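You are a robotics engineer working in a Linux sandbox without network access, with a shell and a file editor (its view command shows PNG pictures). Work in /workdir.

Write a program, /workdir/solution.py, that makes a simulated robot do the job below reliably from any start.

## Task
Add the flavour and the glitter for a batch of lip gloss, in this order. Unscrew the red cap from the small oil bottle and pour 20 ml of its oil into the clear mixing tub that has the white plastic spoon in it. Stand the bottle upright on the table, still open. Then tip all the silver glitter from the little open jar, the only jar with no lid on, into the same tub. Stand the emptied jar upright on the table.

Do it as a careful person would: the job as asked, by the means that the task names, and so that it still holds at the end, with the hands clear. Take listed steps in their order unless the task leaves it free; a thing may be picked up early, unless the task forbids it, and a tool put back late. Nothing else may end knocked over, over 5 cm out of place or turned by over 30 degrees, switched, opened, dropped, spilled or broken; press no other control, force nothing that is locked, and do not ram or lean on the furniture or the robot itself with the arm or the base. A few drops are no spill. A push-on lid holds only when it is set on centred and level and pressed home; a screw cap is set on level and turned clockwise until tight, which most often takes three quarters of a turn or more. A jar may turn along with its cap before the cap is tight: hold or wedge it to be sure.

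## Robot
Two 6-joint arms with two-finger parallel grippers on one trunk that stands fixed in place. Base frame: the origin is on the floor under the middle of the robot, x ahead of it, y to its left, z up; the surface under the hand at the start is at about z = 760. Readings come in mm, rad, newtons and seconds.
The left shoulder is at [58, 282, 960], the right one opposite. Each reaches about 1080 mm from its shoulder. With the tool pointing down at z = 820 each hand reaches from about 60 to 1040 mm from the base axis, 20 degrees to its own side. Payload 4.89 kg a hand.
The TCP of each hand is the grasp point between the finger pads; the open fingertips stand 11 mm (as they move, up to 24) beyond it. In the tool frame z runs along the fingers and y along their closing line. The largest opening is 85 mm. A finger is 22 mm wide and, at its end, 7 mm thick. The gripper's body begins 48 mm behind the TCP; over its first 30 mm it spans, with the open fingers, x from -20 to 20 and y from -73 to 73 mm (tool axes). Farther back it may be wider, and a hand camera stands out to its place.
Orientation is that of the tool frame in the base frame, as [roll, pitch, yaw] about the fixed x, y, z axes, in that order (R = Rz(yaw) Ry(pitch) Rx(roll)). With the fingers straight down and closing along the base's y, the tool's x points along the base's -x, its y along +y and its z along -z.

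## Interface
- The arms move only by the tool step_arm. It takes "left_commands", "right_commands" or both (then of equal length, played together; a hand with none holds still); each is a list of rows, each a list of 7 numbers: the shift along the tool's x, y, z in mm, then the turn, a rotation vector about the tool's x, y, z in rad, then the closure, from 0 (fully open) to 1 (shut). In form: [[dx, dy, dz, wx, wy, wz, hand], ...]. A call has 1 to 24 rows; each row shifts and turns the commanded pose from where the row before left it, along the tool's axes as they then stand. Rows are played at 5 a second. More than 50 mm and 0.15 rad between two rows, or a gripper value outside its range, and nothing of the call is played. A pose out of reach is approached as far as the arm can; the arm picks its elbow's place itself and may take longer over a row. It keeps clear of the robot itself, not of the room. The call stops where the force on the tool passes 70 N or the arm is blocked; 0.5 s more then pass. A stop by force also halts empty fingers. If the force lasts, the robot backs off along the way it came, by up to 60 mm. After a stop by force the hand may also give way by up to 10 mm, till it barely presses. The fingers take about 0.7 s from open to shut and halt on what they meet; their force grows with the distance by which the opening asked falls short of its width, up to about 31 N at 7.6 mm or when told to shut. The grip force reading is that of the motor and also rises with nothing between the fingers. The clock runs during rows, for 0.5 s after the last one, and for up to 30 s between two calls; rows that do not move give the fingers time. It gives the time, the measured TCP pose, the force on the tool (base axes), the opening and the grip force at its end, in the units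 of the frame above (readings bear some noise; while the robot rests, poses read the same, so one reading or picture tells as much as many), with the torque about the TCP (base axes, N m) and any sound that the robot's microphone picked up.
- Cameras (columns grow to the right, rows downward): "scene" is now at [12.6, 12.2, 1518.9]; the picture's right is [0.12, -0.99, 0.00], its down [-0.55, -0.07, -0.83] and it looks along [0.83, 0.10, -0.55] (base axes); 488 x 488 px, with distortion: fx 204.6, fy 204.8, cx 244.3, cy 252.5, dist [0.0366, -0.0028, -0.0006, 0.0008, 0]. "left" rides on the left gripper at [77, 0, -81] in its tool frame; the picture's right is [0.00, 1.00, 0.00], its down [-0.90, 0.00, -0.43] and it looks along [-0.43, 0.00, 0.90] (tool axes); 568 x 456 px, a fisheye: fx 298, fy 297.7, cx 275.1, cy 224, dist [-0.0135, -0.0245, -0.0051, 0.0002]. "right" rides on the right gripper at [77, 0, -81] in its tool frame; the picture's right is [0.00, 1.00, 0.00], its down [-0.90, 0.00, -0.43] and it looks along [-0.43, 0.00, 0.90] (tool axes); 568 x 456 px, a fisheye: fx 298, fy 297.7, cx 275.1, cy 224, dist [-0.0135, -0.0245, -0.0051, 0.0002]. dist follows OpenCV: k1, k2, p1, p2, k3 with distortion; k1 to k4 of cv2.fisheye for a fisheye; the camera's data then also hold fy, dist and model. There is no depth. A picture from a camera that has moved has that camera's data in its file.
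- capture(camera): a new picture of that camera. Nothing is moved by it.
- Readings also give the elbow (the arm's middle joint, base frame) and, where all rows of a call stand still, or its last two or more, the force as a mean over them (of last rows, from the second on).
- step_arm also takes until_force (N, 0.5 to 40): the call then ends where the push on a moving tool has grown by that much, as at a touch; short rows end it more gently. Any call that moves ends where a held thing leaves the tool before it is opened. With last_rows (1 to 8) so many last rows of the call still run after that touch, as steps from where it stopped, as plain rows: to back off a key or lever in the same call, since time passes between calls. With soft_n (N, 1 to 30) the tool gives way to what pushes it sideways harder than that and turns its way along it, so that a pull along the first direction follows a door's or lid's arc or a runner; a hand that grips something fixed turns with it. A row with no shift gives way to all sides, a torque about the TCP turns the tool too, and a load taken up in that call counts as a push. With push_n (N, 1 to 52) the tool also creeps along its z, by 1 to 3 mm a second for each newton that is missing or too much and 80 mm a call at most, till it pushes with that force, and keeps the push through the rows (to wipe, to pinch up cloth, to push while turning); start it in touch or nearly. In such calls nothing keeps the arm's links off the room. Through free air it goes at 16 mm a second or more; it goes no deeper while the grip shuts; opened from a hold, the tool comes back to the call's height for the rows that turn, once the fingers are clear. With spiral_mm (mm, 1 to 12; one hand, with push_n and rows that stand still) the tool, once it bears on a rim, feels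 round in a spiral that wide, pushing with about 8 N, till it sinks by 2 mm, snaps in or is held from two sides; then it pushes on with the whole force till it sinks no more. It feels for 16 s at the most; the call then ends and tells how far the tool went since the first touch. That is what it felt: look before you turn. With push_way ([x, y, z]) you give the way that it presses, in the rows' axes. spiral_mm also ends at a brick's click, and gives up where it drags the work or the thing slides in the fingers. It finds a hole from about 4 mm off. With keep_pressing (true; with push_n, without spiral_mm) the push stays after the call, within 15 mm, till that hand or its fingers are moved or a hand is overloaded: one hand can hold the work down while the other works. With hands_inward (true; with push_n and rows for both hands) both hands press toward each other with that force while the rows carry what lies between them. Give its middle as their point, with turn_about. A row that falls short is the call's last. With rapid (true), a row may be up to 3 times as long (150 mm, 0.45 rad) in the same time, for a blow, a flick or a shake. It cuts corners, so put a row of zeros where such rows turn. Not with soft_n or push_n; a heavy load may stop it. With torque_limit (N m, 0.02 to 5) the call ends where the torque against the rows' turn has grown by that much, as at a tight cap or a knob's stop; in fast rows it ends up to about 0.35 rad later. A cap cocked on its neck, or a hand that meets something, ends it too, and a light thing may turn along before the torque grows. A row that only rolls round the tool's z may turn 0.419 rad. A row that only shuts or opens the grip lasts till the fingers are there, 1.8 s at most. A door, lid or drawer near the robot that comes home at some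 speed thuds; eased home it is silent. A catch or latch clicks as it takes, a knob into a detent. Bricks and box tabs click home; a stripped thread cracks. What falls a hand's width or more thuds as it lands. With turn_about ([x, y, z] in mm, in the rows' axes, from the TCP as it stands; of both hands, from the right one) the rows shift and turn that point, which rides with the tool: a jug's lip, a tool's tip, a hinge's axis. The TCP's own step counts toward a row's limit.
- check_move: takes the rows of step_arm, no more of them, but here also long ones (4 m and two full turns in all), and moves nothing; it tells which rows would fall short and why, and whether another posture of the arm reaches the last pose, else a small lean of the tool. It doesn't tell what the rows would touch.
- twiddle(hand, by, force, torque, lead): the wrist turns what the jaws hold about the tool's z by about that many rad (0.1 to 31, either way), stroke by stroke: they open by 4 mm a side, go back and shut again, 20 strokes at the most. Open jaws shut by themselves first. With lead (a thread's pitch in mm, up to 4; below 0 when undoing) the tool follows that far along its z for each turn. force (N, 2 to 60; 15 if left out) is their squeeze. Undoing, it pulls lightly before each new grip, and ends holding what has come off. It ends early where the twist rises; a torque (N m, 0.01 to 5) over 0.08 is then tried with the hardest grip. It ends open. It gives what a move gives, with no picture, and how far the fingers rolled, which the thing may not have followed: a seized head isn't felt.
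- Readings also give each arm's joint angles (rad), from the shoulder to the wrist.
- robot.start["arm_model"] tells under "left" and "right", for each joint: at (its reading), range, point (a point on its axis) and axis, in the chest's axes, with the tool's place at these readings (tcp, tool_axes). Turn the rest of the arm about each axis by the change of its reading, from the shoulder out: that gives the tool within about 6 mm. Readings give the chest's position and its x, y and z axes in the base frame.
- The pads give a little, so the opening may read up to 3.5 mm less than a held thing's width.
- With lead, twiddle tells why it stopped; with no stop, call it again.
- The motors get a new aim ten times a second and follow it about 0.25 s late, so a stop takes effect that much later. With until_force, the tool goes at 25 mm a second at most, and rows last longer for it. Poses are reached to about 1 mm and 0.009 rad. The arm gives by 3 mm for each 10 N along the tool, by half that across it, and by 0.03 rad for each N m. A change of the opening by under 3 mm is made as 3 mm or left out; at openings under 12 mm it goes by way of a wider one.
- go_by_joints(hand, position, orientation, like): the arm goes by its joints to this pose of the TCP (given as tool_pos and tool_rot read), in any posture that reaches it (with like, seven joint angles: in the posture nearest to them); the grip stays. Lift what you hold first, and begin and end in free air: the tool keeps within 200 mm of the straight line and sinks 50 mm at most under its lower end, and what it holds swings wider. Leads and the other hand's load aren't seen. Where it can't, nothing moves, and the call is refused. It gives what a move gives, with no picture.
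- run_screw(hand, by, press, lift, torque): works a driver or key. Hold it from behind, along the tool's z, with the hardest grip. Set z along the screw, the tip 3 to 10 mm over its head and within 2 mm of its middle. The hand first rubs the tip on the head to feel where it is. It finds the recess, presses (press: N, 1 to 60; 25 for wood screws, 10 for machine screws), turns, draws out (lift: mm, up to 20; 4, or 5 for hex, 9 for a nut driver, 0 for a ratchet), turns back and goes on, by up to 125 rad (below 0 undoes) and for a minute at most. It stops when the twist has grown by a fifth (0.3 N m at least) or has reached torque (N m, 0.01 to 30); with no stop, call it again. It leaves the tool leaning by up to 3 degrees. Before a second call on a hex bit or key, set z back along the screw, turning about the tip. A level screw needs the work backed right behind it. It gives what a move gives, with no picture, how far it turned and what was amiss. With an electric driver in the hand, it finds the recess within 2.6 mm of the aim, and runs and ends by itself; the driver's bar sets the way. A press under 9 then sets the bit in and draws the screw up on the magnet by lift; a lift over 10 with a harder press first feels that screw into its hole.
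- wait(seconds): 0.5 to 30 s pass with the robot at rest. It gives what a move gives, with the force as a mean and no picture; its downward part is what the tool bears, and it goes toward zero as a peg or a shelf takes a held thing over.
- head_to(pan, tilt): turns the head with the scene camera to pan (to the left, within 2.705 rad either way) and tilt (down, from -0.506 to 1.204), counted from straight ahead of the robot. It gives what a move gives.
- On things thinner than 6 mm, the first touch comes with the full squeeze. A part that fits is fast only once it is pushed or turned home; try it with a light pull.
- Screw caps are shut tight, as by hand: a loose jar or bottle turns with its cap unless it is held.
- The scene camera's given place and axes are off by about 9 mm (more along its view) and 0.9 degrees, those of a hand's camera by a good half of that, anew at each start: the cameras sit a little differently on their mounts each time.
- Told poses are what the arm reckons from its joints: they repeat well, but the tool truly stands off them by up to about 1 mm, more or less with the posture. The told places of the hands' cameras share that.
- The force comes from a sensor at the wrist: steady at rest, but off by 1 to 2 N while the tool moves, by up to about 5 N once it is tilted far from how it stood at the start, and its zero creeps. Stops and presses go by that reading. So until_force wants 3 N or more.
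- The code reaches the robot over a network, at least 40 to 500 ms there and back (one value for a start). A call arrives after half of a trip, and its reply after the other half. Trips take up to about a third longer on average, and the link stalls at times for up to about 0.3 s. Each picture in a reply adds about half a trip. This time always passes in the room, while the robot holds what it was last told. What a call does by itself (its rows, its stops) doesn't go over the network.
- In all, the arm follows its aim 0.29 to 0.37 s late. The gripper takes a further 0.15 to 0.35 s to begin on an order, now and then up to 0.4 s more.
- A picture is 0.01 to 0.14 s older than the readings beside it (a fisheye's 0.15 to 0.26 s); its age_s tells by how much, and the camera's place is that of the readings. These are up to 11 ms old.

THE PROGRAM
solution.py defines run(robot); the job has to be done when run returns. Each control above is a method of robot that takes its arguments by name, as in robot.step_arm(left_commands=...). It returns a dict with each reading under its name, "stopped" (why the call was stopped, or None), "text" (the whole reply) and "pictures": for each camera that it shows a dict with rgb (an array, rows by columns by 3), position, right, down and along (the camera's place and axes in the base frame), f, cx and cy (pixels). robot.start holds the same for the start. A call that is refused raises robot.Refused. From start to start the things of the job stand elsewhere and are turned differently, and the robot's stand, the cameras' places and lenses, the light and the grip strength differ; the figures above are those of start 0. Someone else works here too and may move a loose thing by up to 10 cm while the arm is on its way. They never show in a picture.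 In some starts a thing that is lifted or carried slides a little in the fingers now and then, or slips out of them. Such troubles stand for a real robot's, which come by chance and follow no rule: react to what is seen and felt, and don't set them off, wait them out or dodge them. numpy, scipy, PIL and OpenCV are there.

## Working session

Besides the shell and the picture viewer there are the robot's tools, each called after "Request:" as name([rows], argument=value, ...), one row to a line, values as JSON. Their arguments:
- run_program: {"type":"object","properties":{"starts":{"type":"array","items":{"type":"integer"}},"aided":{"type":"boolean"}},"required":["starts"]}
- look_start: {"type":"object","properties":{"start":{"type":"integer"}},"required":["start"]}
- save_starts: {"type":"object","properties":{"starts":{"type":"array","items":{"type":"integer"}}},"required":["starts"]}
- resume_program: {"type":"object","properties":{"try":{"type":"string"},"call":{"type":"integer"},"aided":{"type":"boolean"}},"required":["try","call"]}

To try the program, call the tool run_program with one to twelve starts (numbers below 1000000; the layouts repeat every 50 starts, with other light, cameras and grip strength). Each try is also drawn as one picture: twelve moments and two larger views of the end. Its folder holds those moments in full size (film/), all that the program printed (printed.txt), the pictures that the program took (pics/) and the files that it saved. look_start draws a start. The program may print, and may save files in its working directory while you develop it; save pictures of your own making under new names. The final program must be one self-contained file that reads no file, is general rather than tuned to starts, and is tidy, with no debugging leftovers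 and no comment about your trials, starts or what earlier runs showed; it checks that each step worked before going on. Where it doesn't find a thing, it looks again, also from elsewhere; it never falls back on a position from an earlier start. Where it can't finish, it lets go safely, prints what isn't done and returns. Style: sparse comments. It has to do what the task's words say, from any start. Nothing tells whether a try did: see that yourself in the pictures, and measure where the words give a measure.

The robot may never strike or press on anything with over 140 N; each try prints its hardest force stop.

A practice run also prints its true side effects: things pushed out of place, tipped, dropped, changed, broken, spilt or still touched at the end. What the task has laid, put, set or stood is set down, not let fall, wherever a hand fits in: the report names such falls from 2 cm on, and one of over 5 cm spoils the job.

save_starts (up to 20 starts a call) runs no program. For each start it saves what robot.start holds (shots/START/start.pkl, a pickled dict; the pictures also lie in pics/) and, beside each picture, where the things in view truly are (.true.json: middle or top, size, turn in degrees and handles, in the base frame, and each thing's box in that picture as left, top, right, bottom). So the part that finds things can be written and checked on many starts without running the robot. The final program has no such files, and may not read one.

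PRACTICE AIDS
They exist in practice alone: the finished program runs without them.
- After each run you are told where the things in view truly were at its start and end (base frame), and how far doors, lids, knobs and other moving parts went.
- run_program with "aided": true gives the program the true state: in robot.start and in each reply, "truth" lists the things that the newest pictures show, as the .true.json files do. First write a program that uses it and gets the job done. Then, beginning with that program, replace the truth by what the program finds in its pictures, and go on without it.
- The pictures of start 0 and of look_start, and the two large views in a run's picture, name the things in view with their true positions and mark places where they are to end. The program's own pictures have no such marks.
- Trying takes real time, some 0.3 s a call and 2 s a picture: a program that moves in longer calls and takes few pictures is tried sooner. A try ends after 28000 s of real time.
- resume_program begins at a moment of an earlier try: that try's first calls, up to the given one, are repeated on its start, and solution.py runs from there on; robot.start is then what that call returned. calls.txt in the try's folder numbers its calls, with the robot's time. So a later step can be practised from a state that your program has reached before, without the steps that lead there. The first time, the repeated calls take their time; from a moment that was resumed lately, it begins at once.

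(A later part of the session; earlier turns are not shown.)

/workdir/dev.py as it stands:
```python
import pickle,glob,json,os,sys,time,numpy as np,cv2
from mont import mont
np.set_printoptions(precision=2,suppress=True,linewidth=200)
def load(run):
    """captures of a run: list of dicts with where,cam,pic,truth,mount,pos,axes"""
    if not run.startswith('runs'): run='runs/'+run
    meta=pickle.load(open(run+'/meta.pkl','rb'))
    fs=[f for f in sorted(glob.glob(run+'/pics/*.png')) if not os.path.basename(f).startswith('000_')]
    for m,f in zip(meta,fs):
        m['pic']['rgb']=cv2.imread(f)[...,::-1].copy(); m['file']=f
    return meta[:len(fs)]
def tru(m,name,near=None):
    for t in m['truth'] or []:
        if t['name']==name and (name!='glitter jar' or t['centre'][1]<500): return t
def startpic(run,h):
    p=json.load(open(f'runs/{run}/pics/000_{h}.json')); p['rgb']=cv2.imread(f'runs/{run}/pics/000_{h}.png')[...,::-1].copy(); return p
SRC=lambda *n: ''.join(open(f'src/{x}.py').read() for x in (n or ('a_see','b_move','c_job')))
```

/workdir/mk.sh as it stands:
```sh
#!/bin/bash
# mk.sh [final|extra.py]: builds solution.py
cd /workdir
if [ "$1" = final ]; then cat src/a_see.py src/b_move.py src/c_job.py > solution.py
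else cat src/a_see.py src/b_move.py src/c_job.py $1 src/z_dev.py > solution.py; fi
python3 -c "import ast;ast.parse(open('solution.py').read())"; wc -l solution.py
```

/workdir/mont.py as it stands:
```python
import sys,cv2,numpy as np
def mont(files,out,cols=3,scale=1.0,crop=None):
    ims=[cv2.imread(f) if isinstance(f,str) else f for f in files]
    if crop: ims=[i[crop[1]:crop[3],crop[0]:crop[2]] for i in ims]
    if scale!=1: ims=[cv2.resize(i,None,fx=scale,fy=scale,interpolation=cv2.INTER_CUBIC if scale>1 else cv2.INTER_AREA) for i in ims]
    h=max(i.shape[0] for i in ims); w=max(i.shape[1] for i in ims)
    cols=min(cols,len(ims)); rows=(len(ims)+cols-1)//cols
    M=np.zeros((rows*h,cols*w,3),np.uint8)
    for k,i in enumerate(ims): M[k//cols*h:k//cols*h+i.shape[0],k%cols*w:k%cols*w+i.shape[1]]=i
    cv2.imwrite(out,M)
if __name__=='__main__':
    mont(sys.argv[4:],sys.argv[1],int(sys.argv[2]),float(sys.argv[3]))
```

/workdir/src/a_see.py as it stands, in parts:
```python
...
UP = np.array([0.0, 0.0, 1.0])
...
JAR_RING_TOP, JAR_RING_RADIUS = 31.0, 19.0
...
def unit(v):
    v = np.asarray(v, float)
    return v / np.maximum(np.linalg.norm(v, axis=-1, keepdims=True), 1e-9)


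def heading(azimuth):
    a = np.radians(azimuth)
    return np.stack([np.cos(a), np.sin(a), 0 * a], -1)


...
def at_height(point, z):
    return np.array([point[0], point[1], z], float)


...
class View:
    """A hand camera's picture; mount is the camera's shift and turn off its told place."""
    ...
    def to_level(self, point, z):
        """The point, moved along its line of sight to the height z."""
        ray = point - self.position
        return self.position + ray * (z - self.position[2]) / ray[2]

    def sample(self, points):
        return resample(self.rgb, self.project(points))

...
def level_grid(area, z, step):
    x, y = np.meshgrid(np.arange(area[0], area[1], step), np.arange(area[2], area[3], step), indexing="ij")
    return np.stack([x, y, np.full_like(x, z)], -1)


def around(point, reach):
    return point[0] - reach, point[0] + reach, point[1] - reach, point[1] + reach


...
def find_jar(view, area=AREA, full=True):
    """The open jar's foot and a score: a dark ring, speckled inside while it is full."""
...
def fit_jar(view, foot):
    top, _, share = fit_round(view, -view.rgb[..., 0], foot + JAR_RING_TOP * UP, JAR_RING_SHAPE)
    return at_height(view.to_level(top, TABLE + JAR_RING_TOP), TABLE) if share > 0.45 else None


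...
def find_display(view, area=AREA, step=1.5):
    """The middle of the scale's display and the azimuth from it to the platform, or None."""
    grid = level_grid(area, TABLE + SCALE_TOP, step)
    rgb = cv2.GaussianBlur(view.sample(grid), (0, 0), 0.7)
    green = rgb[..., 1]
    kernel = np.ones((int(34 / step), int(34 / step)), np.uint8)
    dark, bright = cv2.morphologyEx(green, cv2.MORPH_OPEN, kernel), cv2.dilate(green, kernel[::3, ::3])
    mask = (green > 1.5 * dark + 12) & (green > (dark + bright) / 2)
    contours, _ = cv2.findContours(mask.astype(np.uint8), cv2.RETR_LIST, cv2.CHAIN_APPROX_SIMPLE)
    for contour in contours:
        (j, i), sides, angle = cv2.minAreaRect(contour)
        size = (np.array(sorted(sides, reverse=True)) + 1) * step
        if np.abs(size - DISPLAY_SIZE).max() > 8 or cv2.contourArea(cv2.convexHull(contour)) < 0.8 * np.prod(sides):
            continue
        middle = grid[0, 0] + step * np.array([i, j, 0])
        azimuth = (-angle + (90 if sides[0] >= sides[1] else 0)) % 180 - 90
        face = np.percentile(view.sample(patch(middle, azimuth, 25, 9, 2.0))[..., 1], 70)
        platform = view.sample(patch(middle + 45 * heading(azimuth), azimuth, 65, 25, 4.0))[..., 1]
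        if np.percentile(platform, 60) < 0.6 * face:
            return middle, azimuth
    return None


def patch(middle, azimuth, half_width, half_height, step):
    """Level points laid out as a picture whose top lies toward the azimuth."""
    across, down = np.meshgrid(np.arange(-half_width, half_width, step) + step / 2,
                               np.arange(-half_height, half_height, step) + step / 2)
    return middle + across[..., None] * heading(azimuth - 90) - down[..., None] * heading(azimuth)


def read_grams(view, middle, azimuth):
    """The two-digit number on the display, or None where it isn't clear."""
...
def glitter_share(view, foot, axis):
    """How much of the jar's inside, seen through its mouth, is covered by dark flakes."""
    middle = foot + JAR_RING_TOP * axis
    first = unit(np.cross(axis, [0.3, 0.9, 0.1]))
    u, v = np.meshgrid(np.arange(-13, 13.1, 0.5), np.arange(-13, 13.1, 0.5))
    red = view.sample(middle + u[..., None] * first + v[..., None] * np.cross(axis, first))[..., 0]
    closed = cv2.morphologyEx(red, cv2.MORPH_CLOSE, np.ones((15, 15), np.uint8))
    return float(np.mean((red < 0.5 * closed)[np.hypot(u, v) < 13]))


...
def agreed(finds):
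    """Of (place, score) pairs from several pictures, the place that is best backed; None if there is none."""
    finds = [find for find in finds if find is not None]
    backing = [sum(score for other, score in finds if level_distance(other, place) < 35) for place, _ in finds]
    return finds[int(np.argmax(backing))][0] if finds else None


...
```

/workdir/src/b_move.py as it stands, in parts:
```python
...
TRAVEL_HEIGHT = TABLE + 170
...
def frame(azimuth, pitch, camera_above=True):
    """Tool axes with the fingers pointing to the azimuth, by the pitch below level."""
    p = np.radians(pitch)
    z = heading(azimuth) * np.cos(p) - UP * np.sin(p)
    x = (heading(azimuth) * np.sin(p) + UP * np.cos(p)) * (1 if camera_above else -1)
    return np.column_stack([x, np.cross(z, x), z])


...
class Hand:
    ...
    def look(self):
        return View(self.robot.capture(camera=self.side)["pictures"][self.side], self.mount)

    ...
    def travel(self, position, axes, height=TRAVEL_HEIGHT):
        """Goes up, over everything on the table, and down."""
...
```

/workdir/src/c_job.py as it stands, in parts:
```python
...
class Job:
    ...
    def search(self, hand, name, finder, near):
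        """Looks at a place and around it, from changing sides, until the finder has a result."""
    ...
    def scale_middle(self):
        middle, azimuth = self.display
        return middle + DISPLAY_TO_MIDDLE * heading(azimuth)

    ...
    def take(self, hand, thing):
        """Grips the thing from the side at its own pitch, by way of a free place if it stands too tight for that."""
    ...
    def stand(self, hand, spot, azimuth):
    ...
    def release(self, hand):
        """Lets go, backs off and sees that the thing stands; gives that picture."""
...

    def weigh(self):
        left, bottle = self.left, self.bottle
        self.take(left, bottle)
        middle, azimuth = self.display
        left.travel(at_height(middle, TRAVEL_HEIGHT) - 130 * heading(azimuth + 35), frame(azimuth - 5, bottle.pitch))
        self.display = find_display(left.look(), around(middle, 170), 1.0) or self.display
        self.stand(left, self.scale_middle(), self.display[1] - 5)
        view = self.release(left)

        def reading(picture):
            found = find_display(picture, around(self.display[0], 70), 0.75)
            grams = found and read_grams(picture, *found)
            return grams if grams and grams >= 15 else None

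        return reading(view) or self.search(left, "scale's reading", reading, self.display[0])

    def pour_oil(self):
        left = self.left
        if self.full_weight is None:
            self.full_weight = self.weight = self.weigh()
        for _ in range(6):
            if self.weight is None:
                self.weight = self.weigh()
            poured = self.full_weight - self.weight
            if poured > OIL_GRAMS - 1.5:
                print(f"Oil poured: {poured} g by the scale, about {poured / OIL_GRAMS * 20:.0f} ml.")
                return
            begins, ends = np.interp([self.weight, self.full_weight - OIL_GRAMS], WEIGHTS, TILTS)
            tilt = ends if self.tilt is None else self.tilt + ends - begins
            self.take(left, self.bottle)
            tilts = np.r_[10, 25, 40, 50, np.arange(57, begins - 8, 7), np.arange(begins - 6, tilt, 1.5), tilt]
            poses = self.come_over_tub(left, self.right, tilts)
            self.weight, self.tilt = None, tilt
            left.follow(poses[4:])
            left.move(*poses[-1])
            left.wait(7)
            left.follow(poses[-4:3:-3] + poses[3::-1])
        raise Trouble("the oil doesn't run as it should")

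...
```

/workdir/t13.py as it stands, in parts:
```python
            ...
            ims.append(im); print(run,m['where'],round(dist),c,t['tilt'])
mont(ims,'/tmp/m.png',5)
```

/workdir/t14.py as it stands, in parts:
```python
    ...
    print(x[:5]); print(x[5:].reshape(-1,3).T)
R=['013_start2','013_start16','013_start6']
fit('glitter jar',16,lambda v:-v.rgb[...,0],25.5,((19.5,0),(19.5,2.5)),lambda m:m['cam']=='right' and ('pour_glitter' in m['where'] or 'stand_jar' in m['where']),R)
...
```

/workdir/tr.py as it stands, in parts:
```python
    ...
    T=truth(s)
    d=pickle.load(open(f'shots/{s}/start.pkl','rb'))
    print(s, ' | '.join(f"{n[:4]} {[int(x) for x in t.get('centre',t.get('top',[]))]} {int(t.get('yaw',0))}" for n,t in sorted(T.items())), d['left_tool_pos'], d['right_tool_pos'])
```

```bash
cd /workdir && sed -i 's/^COLLAR_TOP, COLLAR_RADIUS, COLLAR_HEIGHT = .*/COLLAR_TOP, COLLAR_RADIUS, COLLAR_HEIGHT = 78.9, 12.2, 1.3/; s/^JAR_RING_TOP, JAR_RING_RADIUS = .*/JAR_RING_TOP, JAR_RING_RADIUS = 22.8, 20.6/; s/^JAR_RING_SHAPE = .*/JAR_RING_SHAPE = ((JAR_RING_RADIUS, 0.0), (JAR_RING_RADIUS, 2.2))/' src/a_see.py && cat tr.py | head -20; cat > t15.py <<'E'
from dev import *
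exec(SRC('a_see'))
Z=np.zeros(6)
ims=[]
for s in range(30):
    d=pickle.load(open(f'shots/{s}/start.pkl','rb'))
    out=[]
    for h in ('left','right'):
        v=View(d['pictures'][h],Z)
        T=json.load(open(glob.glob(f'shots/{s}/pics/*_{h}.true.json')[0]))
        T=T if isinstance(T,list) else T.get('things',T)
        j=[t for t in T if t['name']=='glitter jar' and t['centre'][1]<500]
        f=find_jar(v)
        out.append((h[0], None if f is None else (round(f[1],2), (f[0]-j[0]['centre'])[:2].round() if j else ('?',f[0])), bool(j)))
        f=find_display(v)
        if f: 
            face=np.percentile(v.sample(patch(f[0],f[1],25,9,2.0)).reshape(-1,3),70,axis=0); out.append((f[0][:2],round(f[1]),(face/face[1]).round(2)))
    print(s,*out)
for run in ['013_start2','013_start16','013_start6']:
    for m in load(run):
        if m['cam']=='left':
            v=View(m['pic'],m['mount']); f=find_display(v)
            if f: 
                face=np.percentile(v.sample(patch(f[0],f[1],25,9,2.0)).reshape(-1,3),70,axis=0); print(run,m['where'],f[0][:2],round(f[1]),(face/face[1]).round(2))
            if m['where'].endswith('weigh'): ims.append(m['file'])
mont(ims,'/tmp/m.png',3,0.8)
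E
python3 t15.py
```

```text
import json,pickle,sys,os
def truth(s):
    T={}
    for c in ['scene','left','right']:
        for t in json.load(open(f'shots/{s}/pics/000_{c}.true.json'))['things']:
            T[t['name']+('B' if t['name']=='lid' and t['size'][0]>30 else '')]=t
    return T
if __name__=='__main__':
  for s in range(30):
    T=truth(s)
    d=pickle.load(open(f'shots/{s}/start.pkl','rb'))
    print(s, ' | '.join(f"{n[:4]} {[int(x) for x in t.get('centre',t.get('top',[]))]} {int(t.get('yaw',0))}" for n,t in sorted(T.items())), d['left_tool_pos'], d['right_tool_pos'])
0 ('l', (0.97, array([-4., 10.])), True) ('r', (0.98, array([0., 2.])), True) (array([ 839.79, -481.08]), -3, array([0.96, 1.  , 1.09], dtype=float32))
1 ('l', (1.0, array([2., 4.])), True) ('r', (0.97, array([ -2., -10.])), True) (array([1019.69,  402.14]), -9, array([1.14, 1.  , 0.83], dtype=float32))
2 ('l', (1.0, array([-5.,  4.])), True) (array([825.58, -77.03]), 49, array([0.95, 1.  , 1.09], dtype=float32)) ('r', (1.0, array([  2., -14.])), True) (array([774.5, 444.5]), 0, array([0.95, 1.  , 0.91], dtype=float32))
3 ('l', (1.0, array([1., 4.])), True) (array([828.5, 461. ]), 0, array([0.93, 1.  , 0.91], dtype=float32)) ('r', (0.97, array([-6., -4.])), True)
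4 ('l', (0.97, array([ 4., -2.])), True) (array([827. , 414.5]), 0, array([0.87, 1.  , 0.95], dtype=float32)) ('r', (0.98, array([0., 2.])), True) (array([824.  , 410.75]), 0, array([0.9 , 1.  , 0.95], dtype=float32))
5 ('l', (1.0, array([-10., -10.])), True) (array([770.  , 409.25]), 0, array([0.9, 1. , 0.9], dtype=float32)) ('r', (1.0, array([1., 4.])), True) (array([774.5 , 419.75]), 0, array([0.92, 1.  , 0.9 ], dtype=float32))
6 ('l', (0.73, array([ 334., -527.])), True) ('r', (1.0, array([2., 2.])), True) (array([879.5 , 418.25]), 0, array([0.89, 1.  , 0.93], dtype=float32))
7 ('l', (1.0, array([ -9., -18.])), True) (array([870.5, 455. ]), 0, array([0.88, 1.  , 0.96], dtype=float32)) ('r', (1.0, array([-9., -6.])), True) (array([858.5, 452. ]), 0, array([0.94, 1.  , 0.91], dtype=float32))
8 ('l', (0.88, array([ 6., -8.])), True) (array([887.75, 405.5 ]), 0, array([0.95, 1.  , 0.91], dtype=float32)) ('r', (0.93, array([-0.,  1.])), True)
9 ('l', (0.99, array([ 3., -3.])), True) ('r', (0.99, array([-3., -6.])), True) (array([762.5, 383. ]), 0, array([0.91, 1.  , 0.97], dtype=float32))
10 ('l', (1.0, array([ 4., -8.])), True) (array([827.75, 356.  ]), 0, array([0.92, 1.  , 0.91], dtype=float32)) ('r', (1.0, array([ 6., -5.])), True) (array([838.25, 365.75]), 0, array([0.91, 1.  , 0.92], dtype=float32))
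11 ('l', (1.0, array([-3., -0.])), True) (array([822.5, 408.5]), 0, array([0.96, 1.  , 0.9 ], dtype=float32)) ('r', (1.0, array([-6.,  4.])), True) (array([819.33, 415.94]), -2, array([0.96, 1.  , 0.89], dtype=float32))
12 ('l', (1.0, array([4., 3.])), True) (array([782., 410.]), 0, array([0.88, 1.  , 0.96], dtype=float32)) ('r', (1.0, array([-2.,  0.])), True) (array([771.5, 401. ]), 0, array([0.87, 1.  , 0.99], dtype=float32))
13 ('l', (1.0, array([-5., -6.])), True) (array([820.25, 404.75]), 0, array([0.9 , 1.  , 0.95], dtype=float32)) ('r', (1.0, array([-0.,  1.])), True) (array([820.25, 416.  ]), 0, array([0.92, 1.  , 0.92], dtype=float32))
14 ('l', (1.0, array([-1., -4.])), True) (array([ 825.86, -135.67]), 47, array([0.94, 1.  , 1.06], dtype=float32)) ('r', (0.96, array([-1., -6.])), True) (array([ 829.02, -139.02]), 49, array([0.94, 1.  , 1.12], dtype=float32))
15 ('l', (1.0, array([-1., -3.])), True) ('r', (1.0, array([ 0., -2.])), True) (array([ 934.44, -137.  ]), 48, array([0.88, 1.  , 1.18], dtype=float32))
16 ('l', (1.0, array([-4.,  8.])), True) (array([866.  , 359.75]), 0, array([0.9 , 1.  , 0.95], dtype=float32)) ('r', (1.0, array([-1., -1.])), True) (array([875.75, 365.  ]), 0, array([0.95, 1.  , 0.93], dtype=float32))
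17 ('l', (1.0, array([-1.,  4.])), True) (array([820.25, 399.5 ]), 0, array([0.88, 1.  , 0.95], dtype=float32)) ('r', (0.94, array([-4., -1.])), True) (array([825.5 , 416.75]), 0, array([0.95, 1.  , 0.92], dtype=float32))
18 ('l', (0.98, array([  4., -12.])), True) (array([834.5 , 452.75]), 0, array([0.89, 1.  , 0.95], dtype=float32)) ('r', (0.97, array([-3., -5.])), True) (array([824.75, 462.5 ]), 0, array([0.9 , 1.  , 0.96], dtype=float32))
19 ('l', (1.0, array([ 3., -3.])), True) (array([825.5, 363.5]), 0, array([0.89, 1.  , 0.93], dtype=float32)) ('r', (0.99, array([-6., -2.])), True) (array([818.  , 361.25]), 0, array([0.93, 1.  , 0.91], dtype=float32))
20 ('l', (1.0, array([-2., -1.])), True) (array([822.5 , 412.25]), 0, array([0.89, 1.  , 0.95], dtype=float32)) ('r', (1.0, array([-8., -4.])), True) (array([815.75, 398.75]), 0, array([0.89, 1.  , 0.97], dtype=float32))
21 ('l', (1.0, array([  6., -14.])), True) (array([882.5 , 403.25]), 0, array([0.95, 1.  , 0.9 ], dtype=float32)) ('r', (1.0, array([-0., -5.])), True) (array([872., 401.]), 0, array([0.94, 1.  , 0.9 ], dtype=float32))
22 ('l', (1.0, array([-1., -2.])), True) (array([768.5 , 358.25]), 0, array([0.9 , 1.  , 0.93], dtype=float32)) ('r', (0.97, array([-12., -11.])), True) (array([ 826.66, -195.06]), 48, array([0.97, 1.  , 1.08], dtype=float32))
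23 ('l', (1.0, array([-2.,  4.])), True) (array([881.75, 419.  ]), 0, array([0.88, 1.  , 0.95], dtype=float32)) ('r', (0.99, array([ 3., -6.])), True) (array([885.5 , 421.25]), 0, array([0.87, 1.  , 0.97], dtype=float32))
24 ('l', (0.97, array([ 4., -5.])), True) ('r', (0.98, array([-4., -4.])), True)
25 ('l', (0.9, array([ 18., -14.])), True) (array([893.75, 410.75]), 0, array([0.92, 1.  , 0.94], dtype=float32)) ('r', (0.94, array([4., 7.])), True) (array([881.75, 428.  ]), 0, array([0.93, 1.  , 0.93], dtype=float32))
26 ('l', (0.99, array([ 5., -6.])), True) (array([821., 410.]), 0, array([0.91, 1.  , 0.91], dtype=float32)) ('r', (0.98, array([-12.,   2.])), True) (array([806.75, 411.5 ]), 0, array([0.92, 1.  , 0.92], dtype=float32))
27 ('l', (1.0, array([-6., -6.])), True) (array([ 924.19, -181.02]), 48, array([0.97, 1.  , 1.08], dtype=float32)) ('r', (1.0, array([-5., -2.])), True) (array([866.75, 356.75]), 0, array([0.92, 1.  , 0.92], dtype=float32))
28 ('l', (0.99, array([ 2., 12.])), True) (array([879.5 , 364.25]), 0, array([0.91, 1.  , 0.91], dtype=float32)) ('r', (0.99, array([-8., -8.])), True) (array([863.75, 344.75]), 0, array([0.96, 1.  , 0.93], dtype=float32))
29 ('l', (0.99, array([-4., -8.])), True) (array([768.5 , 463.25]), 0, array([0.91, 1.  , 0.91], dtype=float32)) ('r', (0.97, array([5., 4.])), True) (array([779.75, 465.5 ]), 0, array([0.93, 1.  , 0.91], dtype=float32))
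013_start2 survey>search>look_at [773.   460.25] 0 [0.88 1.   0.95]
013_start2 survey>calibrate>sight_cap [773.75 456.5 ] 0 [0.92 1.   0.91]
013_start2 survey>calibrate>sight_cap [774.5  460.25] 0 [0.93 1.   0.91]
013_start2 uncap>unscrew>hold_for_opening>take>close_in [776.  459.5] 0 [0.91 1.   0.93]
013_start2 uncap>unscrew>hold_for_opening>take>close_in [828.13 -65.12] 45 [0.94 1.   1.11]
013_start2 uncap>unscrew>hold_for_opening>take>close_in [828.25 -63.71] 47 [0.95 1.   1.1 ]
013_start2 pour_oil>weigh>release [775.25 460.25] 0 [0.92 1.   0.91]
013_start2 pour_oil>take>close_in [775.25 460.25] 0 [0.94 1.   0.91]
013_start2 pour_oil>weigh>release [775.25 460.25] 0 [0.93 1.   0.91]
013_start2 stand_bottle>put_down>take>close_in [776.   460.25] 0 [0.93 1.   0.9 ]
013_start2 stand_bottle>put_down>stand>check_hold [776.   458.75] 0 [0.91 1.   0.92]
013_start2 stand_bottle>put_down>release [829.63 -69.62] 45 [0.95 1.   1.1 ]
013_start16 survey>search>look_at [875.   361.25] 0 [0.9  1.   0.95]
013_start16 survey>calibrate>sight_cap [867.5 357.5] 0 [0.9  1.   0.95]
013_start16 survey>calibrate>sight_cap [869.  357.5] 0 [0.9  1.   0.95]
013_start16 survey>calibrate>sight_cap [867.5 356. ] 0 [0.9  1.   0.95]
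013_start16 survey>calibrate>sight_cap [865.25 356.75] 0 [0.9  1.   0.95]
013_start16 uncap>unscrew>hold_for_opening>take>close_in [ 918.13 -152.87] 45 [0.93 1.   1.13]
013_start16 uncap>unscrew>hold_for_opening>take>close_in [870.5  359.75] 0 [0.9  1.   0.95]
013_start16 uncap>unscrew>hold_for_opening>take>close_in [871.25 359.75] 0 [0.9  1.   0.95]
013_start16 pour_oil>weigh>release [872.75 359.75] 0 [0.9  1.   0.95]
013_start16 pour_oil>take>close_in [873.5  359.75] 0 [0.91 1.   0.95]
013_start16 pour_oil>weigh>release [873.5  359.75] 0 [0.9  1.   0.94]
013_start16 stand_bottle>put_down>take>close_in [872.75 359.75] 0 [0.92 1.   0.95]
013_start16 stand_bottle>put_down>take>close_in [999.5  358.25] 0 [0.95 1.   1.09]
013_start16 stand_bottle>put_down>stand>check_hold [ 923.75 -156.25] 45 [0.92 1.   1.14]
013_start16 stand_bottle>put_down>release [ 920.38 -158.87] 45 [0.93 1.   1.13]
013_start6 survey>search>look_at [869. 404.] 0 [0.89 1.   0.9 ]
013_start6 survey>calibrate>sight_cap [ 948.24 -497.18] 7 [1.   1.   1.03]
013_start6 survey>calibrate>sight_cap [ 944.89 -494.18] 10 [0.98 1.   1.04]
013_start6 pour_oil>weigh>release [875.75 410.  ] 0 [0.91 1.   0.9 ]
013_start6 pour_oil>take>close_in [876.5 410. ] 0 [0.91 1.   0.89]
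013_start6 pour_oil>weigh>release [875.75 410.75] 0 [0.89 1.   0.9 ]
013_start6 pour_oil>weigh>search>look_at [873.5  413.75] 0 [0.91 1.   0.91]
013_start6 pour_oil>weigh>search>look_at [875.  411.5] 0 [0.9 1.  0.9]
013_start6 pour_oil>weigh>search>look_at [875.   412.25] 0 [0.9 1.  0.9]
013_start6 pour_oil>weigh>search>look_at [874.25 413.  ] 0 [0.9  1.   0.91]
013_start6 pour_oil>weigh>search>look_at [875. 413.] 0 [0.91 1.   0.91]
013_start6 pour_oil>weigh>search>look_at [874.25 413.  ] 0 [0.9  1.   0.91]
013_start6 pour_oil>weigh>search>look_at [875.   412.25] 0 [0.89 1.   0.9 ]
```

View /tmp/m.png

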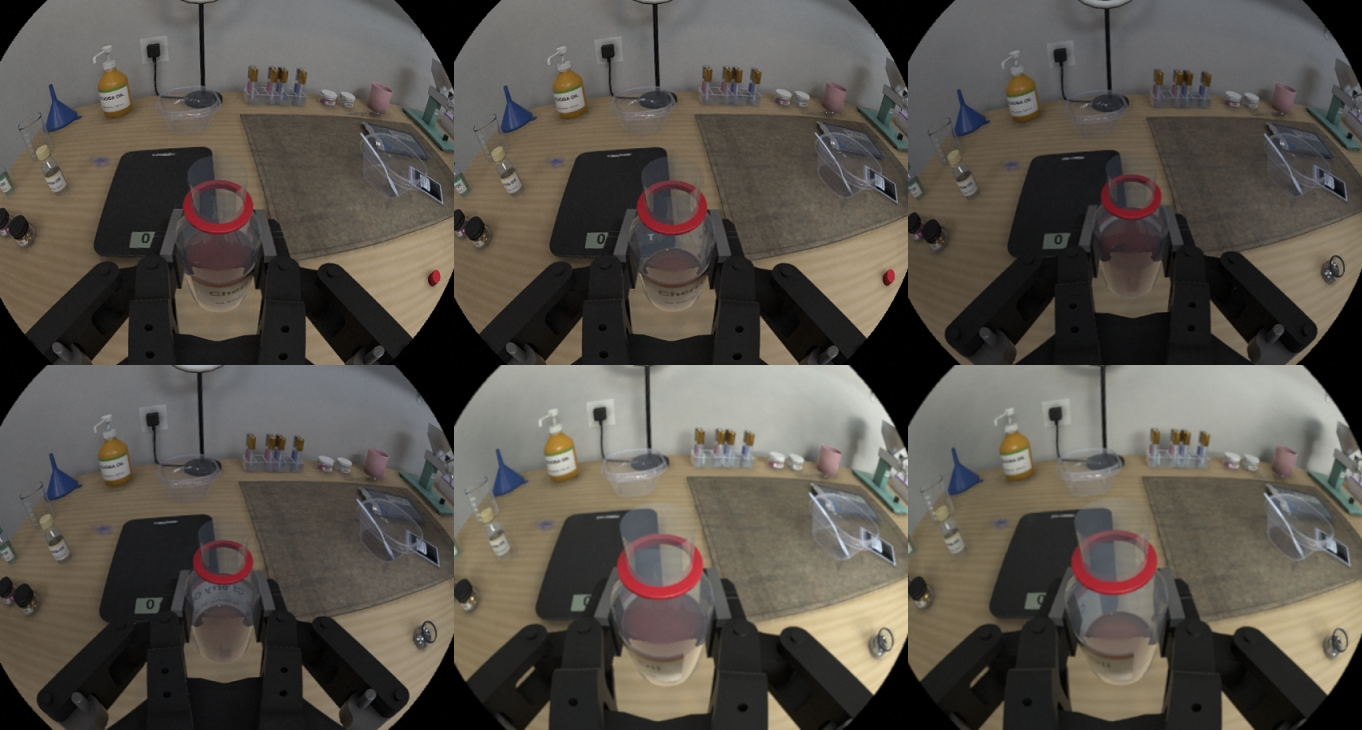

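```bash
cd /workdir && python3 - <<'E'
import re
p='src/a_see.py'; s=open(p).read()
s=s.replace("""        face = np.percentile(view.sample(patch(middle, azimuth, 25, 9, 2.0))[..., 1], 70)
        platform = view.sample(patch(middle + 45 * heading(azimuth), azimuth, 65, 25, 4.0))[..., 1]
        if np.percentile(platform, 60) < 0.6 * face:
""","""        face = np.percentile(view.sample(patch(middle, azimuth, 25, 9, 2.0)), 70, axis=(0, 1))
        platform = view.sample(patch(middle + 45 * heading(azimuth), azimuth, 65, 25, 4.0))[..., 1]
        if np.percentile(platform, 60) < 0.6 * face[1] and face[0] + face[2] < 1.94 * face[1]:
""")
s=s.replace('''    """How much of the jar's inside, seen through its mouth, is covered by dark flakes."""
    middle = foot + JAR_RING_TOP * axis
    first = unit(np.cross(axis, [0.3, 0.9, 0.1]))
    u, v = np.meshgrid(np.arange(-13, 13.1, 0.5), np.arange(-13, 13.1, 0.5))
    red = view.sample(middle + u[..., None] * first + v[..., None] * np.cross(axis, first))[..., 0]
    closed = cv2.morphologyEx(red, cv2.MORPH_CLOSE, np.ones((15, 15), np.uint8))
    return float(np.mean((red < 0.5 * closed)[np.hypot(u, v) < 13]))
''','''    """How much of the jar's floor, seen through its mouth, is covered by dark flakes."""
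    mouth = foot + JAR_RING_TOP * axis
    floor = view.to_level(foot + 4 * axis, mouth[2])
    grid = level_grid(around(mouth, 15), mouth[2], 0.5)
    red = view.sample(grid)[..., 0]
    closed = cv2.morphologyEx(red, cv2.MORPH_CLOSE, np.ones((15, 15), np.uint8))
    seen = (np.linalg.norm(grid - mouth, axis=-1) < 13) & (np.linalg.norm(grid - floor, axis=-1) < 14)
    return float(np.mean((red < 0.5 * closed)[seen]))
''')
open(p,'w').write(s)
p='src/c_job.py'; s=open(p).read()
old=s[s.index("    def weigh(self):"):s.index("    def pour_oil(self):")]
new='''    def weigh(self):
        left, bottle = self.left, self.bottle

        def display(view):
            return find_display(view, around(self.display[0], 170), 1.0)

        def reading(view):
            found = display(view)
            found = found and find_display(view, around(found[0], 70), 0.75)
            self.display = found or self.display
            grams = found and read_grams(view, *found)
            return grams if grams and grams >= 15 else None

        self.take(left, bottle)
        middle, azimuth = self.display
        left.travel(at_height(middle, TRAVEL_HEIGHT) - 210 * heading(azimuth + 42), frame(azimuth - 5, bottle.pitch))
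        self.display = display(left.look()) or self.display
        self.stand(left, self.scale_middle(), self.display[1] - 5)
        return reading(self.release(left)) or self.search(left, "scale's reading", reading, self.display[0])

'''
s=s.replace(old,new); open(p,'w').write(s)
E
cat > t16.py <<'E'
from dev import *
exec(SRC('a_see'))
for run in sys.argv[1:]:
    for m in load(run):
        if m['cam']=='right' and ('pour_glitter' in m['where'] or 'stand_jar' in m['where']):
            v=View(m['pic'],m['mount']); t=tru(m,'glitter jar')
            if t is None: continue
            c=np.array(t['centre'])-16*UP
            f=find_jar(v,around(c,150),full=False) if c[2]<765 else None
            g=f and fit_jar(v,f[0])
            print(run,m['where'][-30:],round(np.linalg.norm(c-v.position)),f and (f[0]-c,round(f[1],2)),None if g is None else g-c,round(glitter_share(v,c,UP),3))
E
python3 t16.py 013_start2 013_start16; ./mk.sh
```

```text
013_start2 pour_glitter>take>close_in 259 (array([-1.5, -1.5,  0. ]), 1.0) [-0.55 -1.07  0.  ] 0.13
013_start2 pour_glitter>take>close_in 180 (array([-1.5, -1.5,  0. ]), 1.0) [-0.31 -1.45  0.  ] 0.357
013_start2 pour_glitter>take>close_in 140 (array([ 0. , -1.5,  0. ]), 0.98) [ 0.03 -1.23  0.  ] 0.456
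013_start2 pour_glitter 140 None None 0.0
013_start2 stand_jar>put_down>release 261 (array([-1.5, -1.5,  0. ]), 1.0) [ 0.08 -0.84  0.  ] 0.0
013_start16 pour_glitter>take>close_in 254 (array([-1.5,  0. ,  0. ]), 1.0) [-0.31 -0.1   0.  ] 0.151
013_start16 pour_glitter>take>close_in 176 (array([0., 0., 0.]), 0.99) [-0.12  0.78  0.  ] 0.499
013_start16 pour_glitter>take>close_in 134 (array([-1.5,  0. ,  0. ]), 0.99) [-0.3   0.85  0.  ] 0.519
013_start16 pour_glitter 135 None None 0.0
013_start16 stand_jar>put_down>release 256 (array([0., 0., 0.]), 1.0) [0.31 0.63 0.  ] 0.0
1109 solution.py
```

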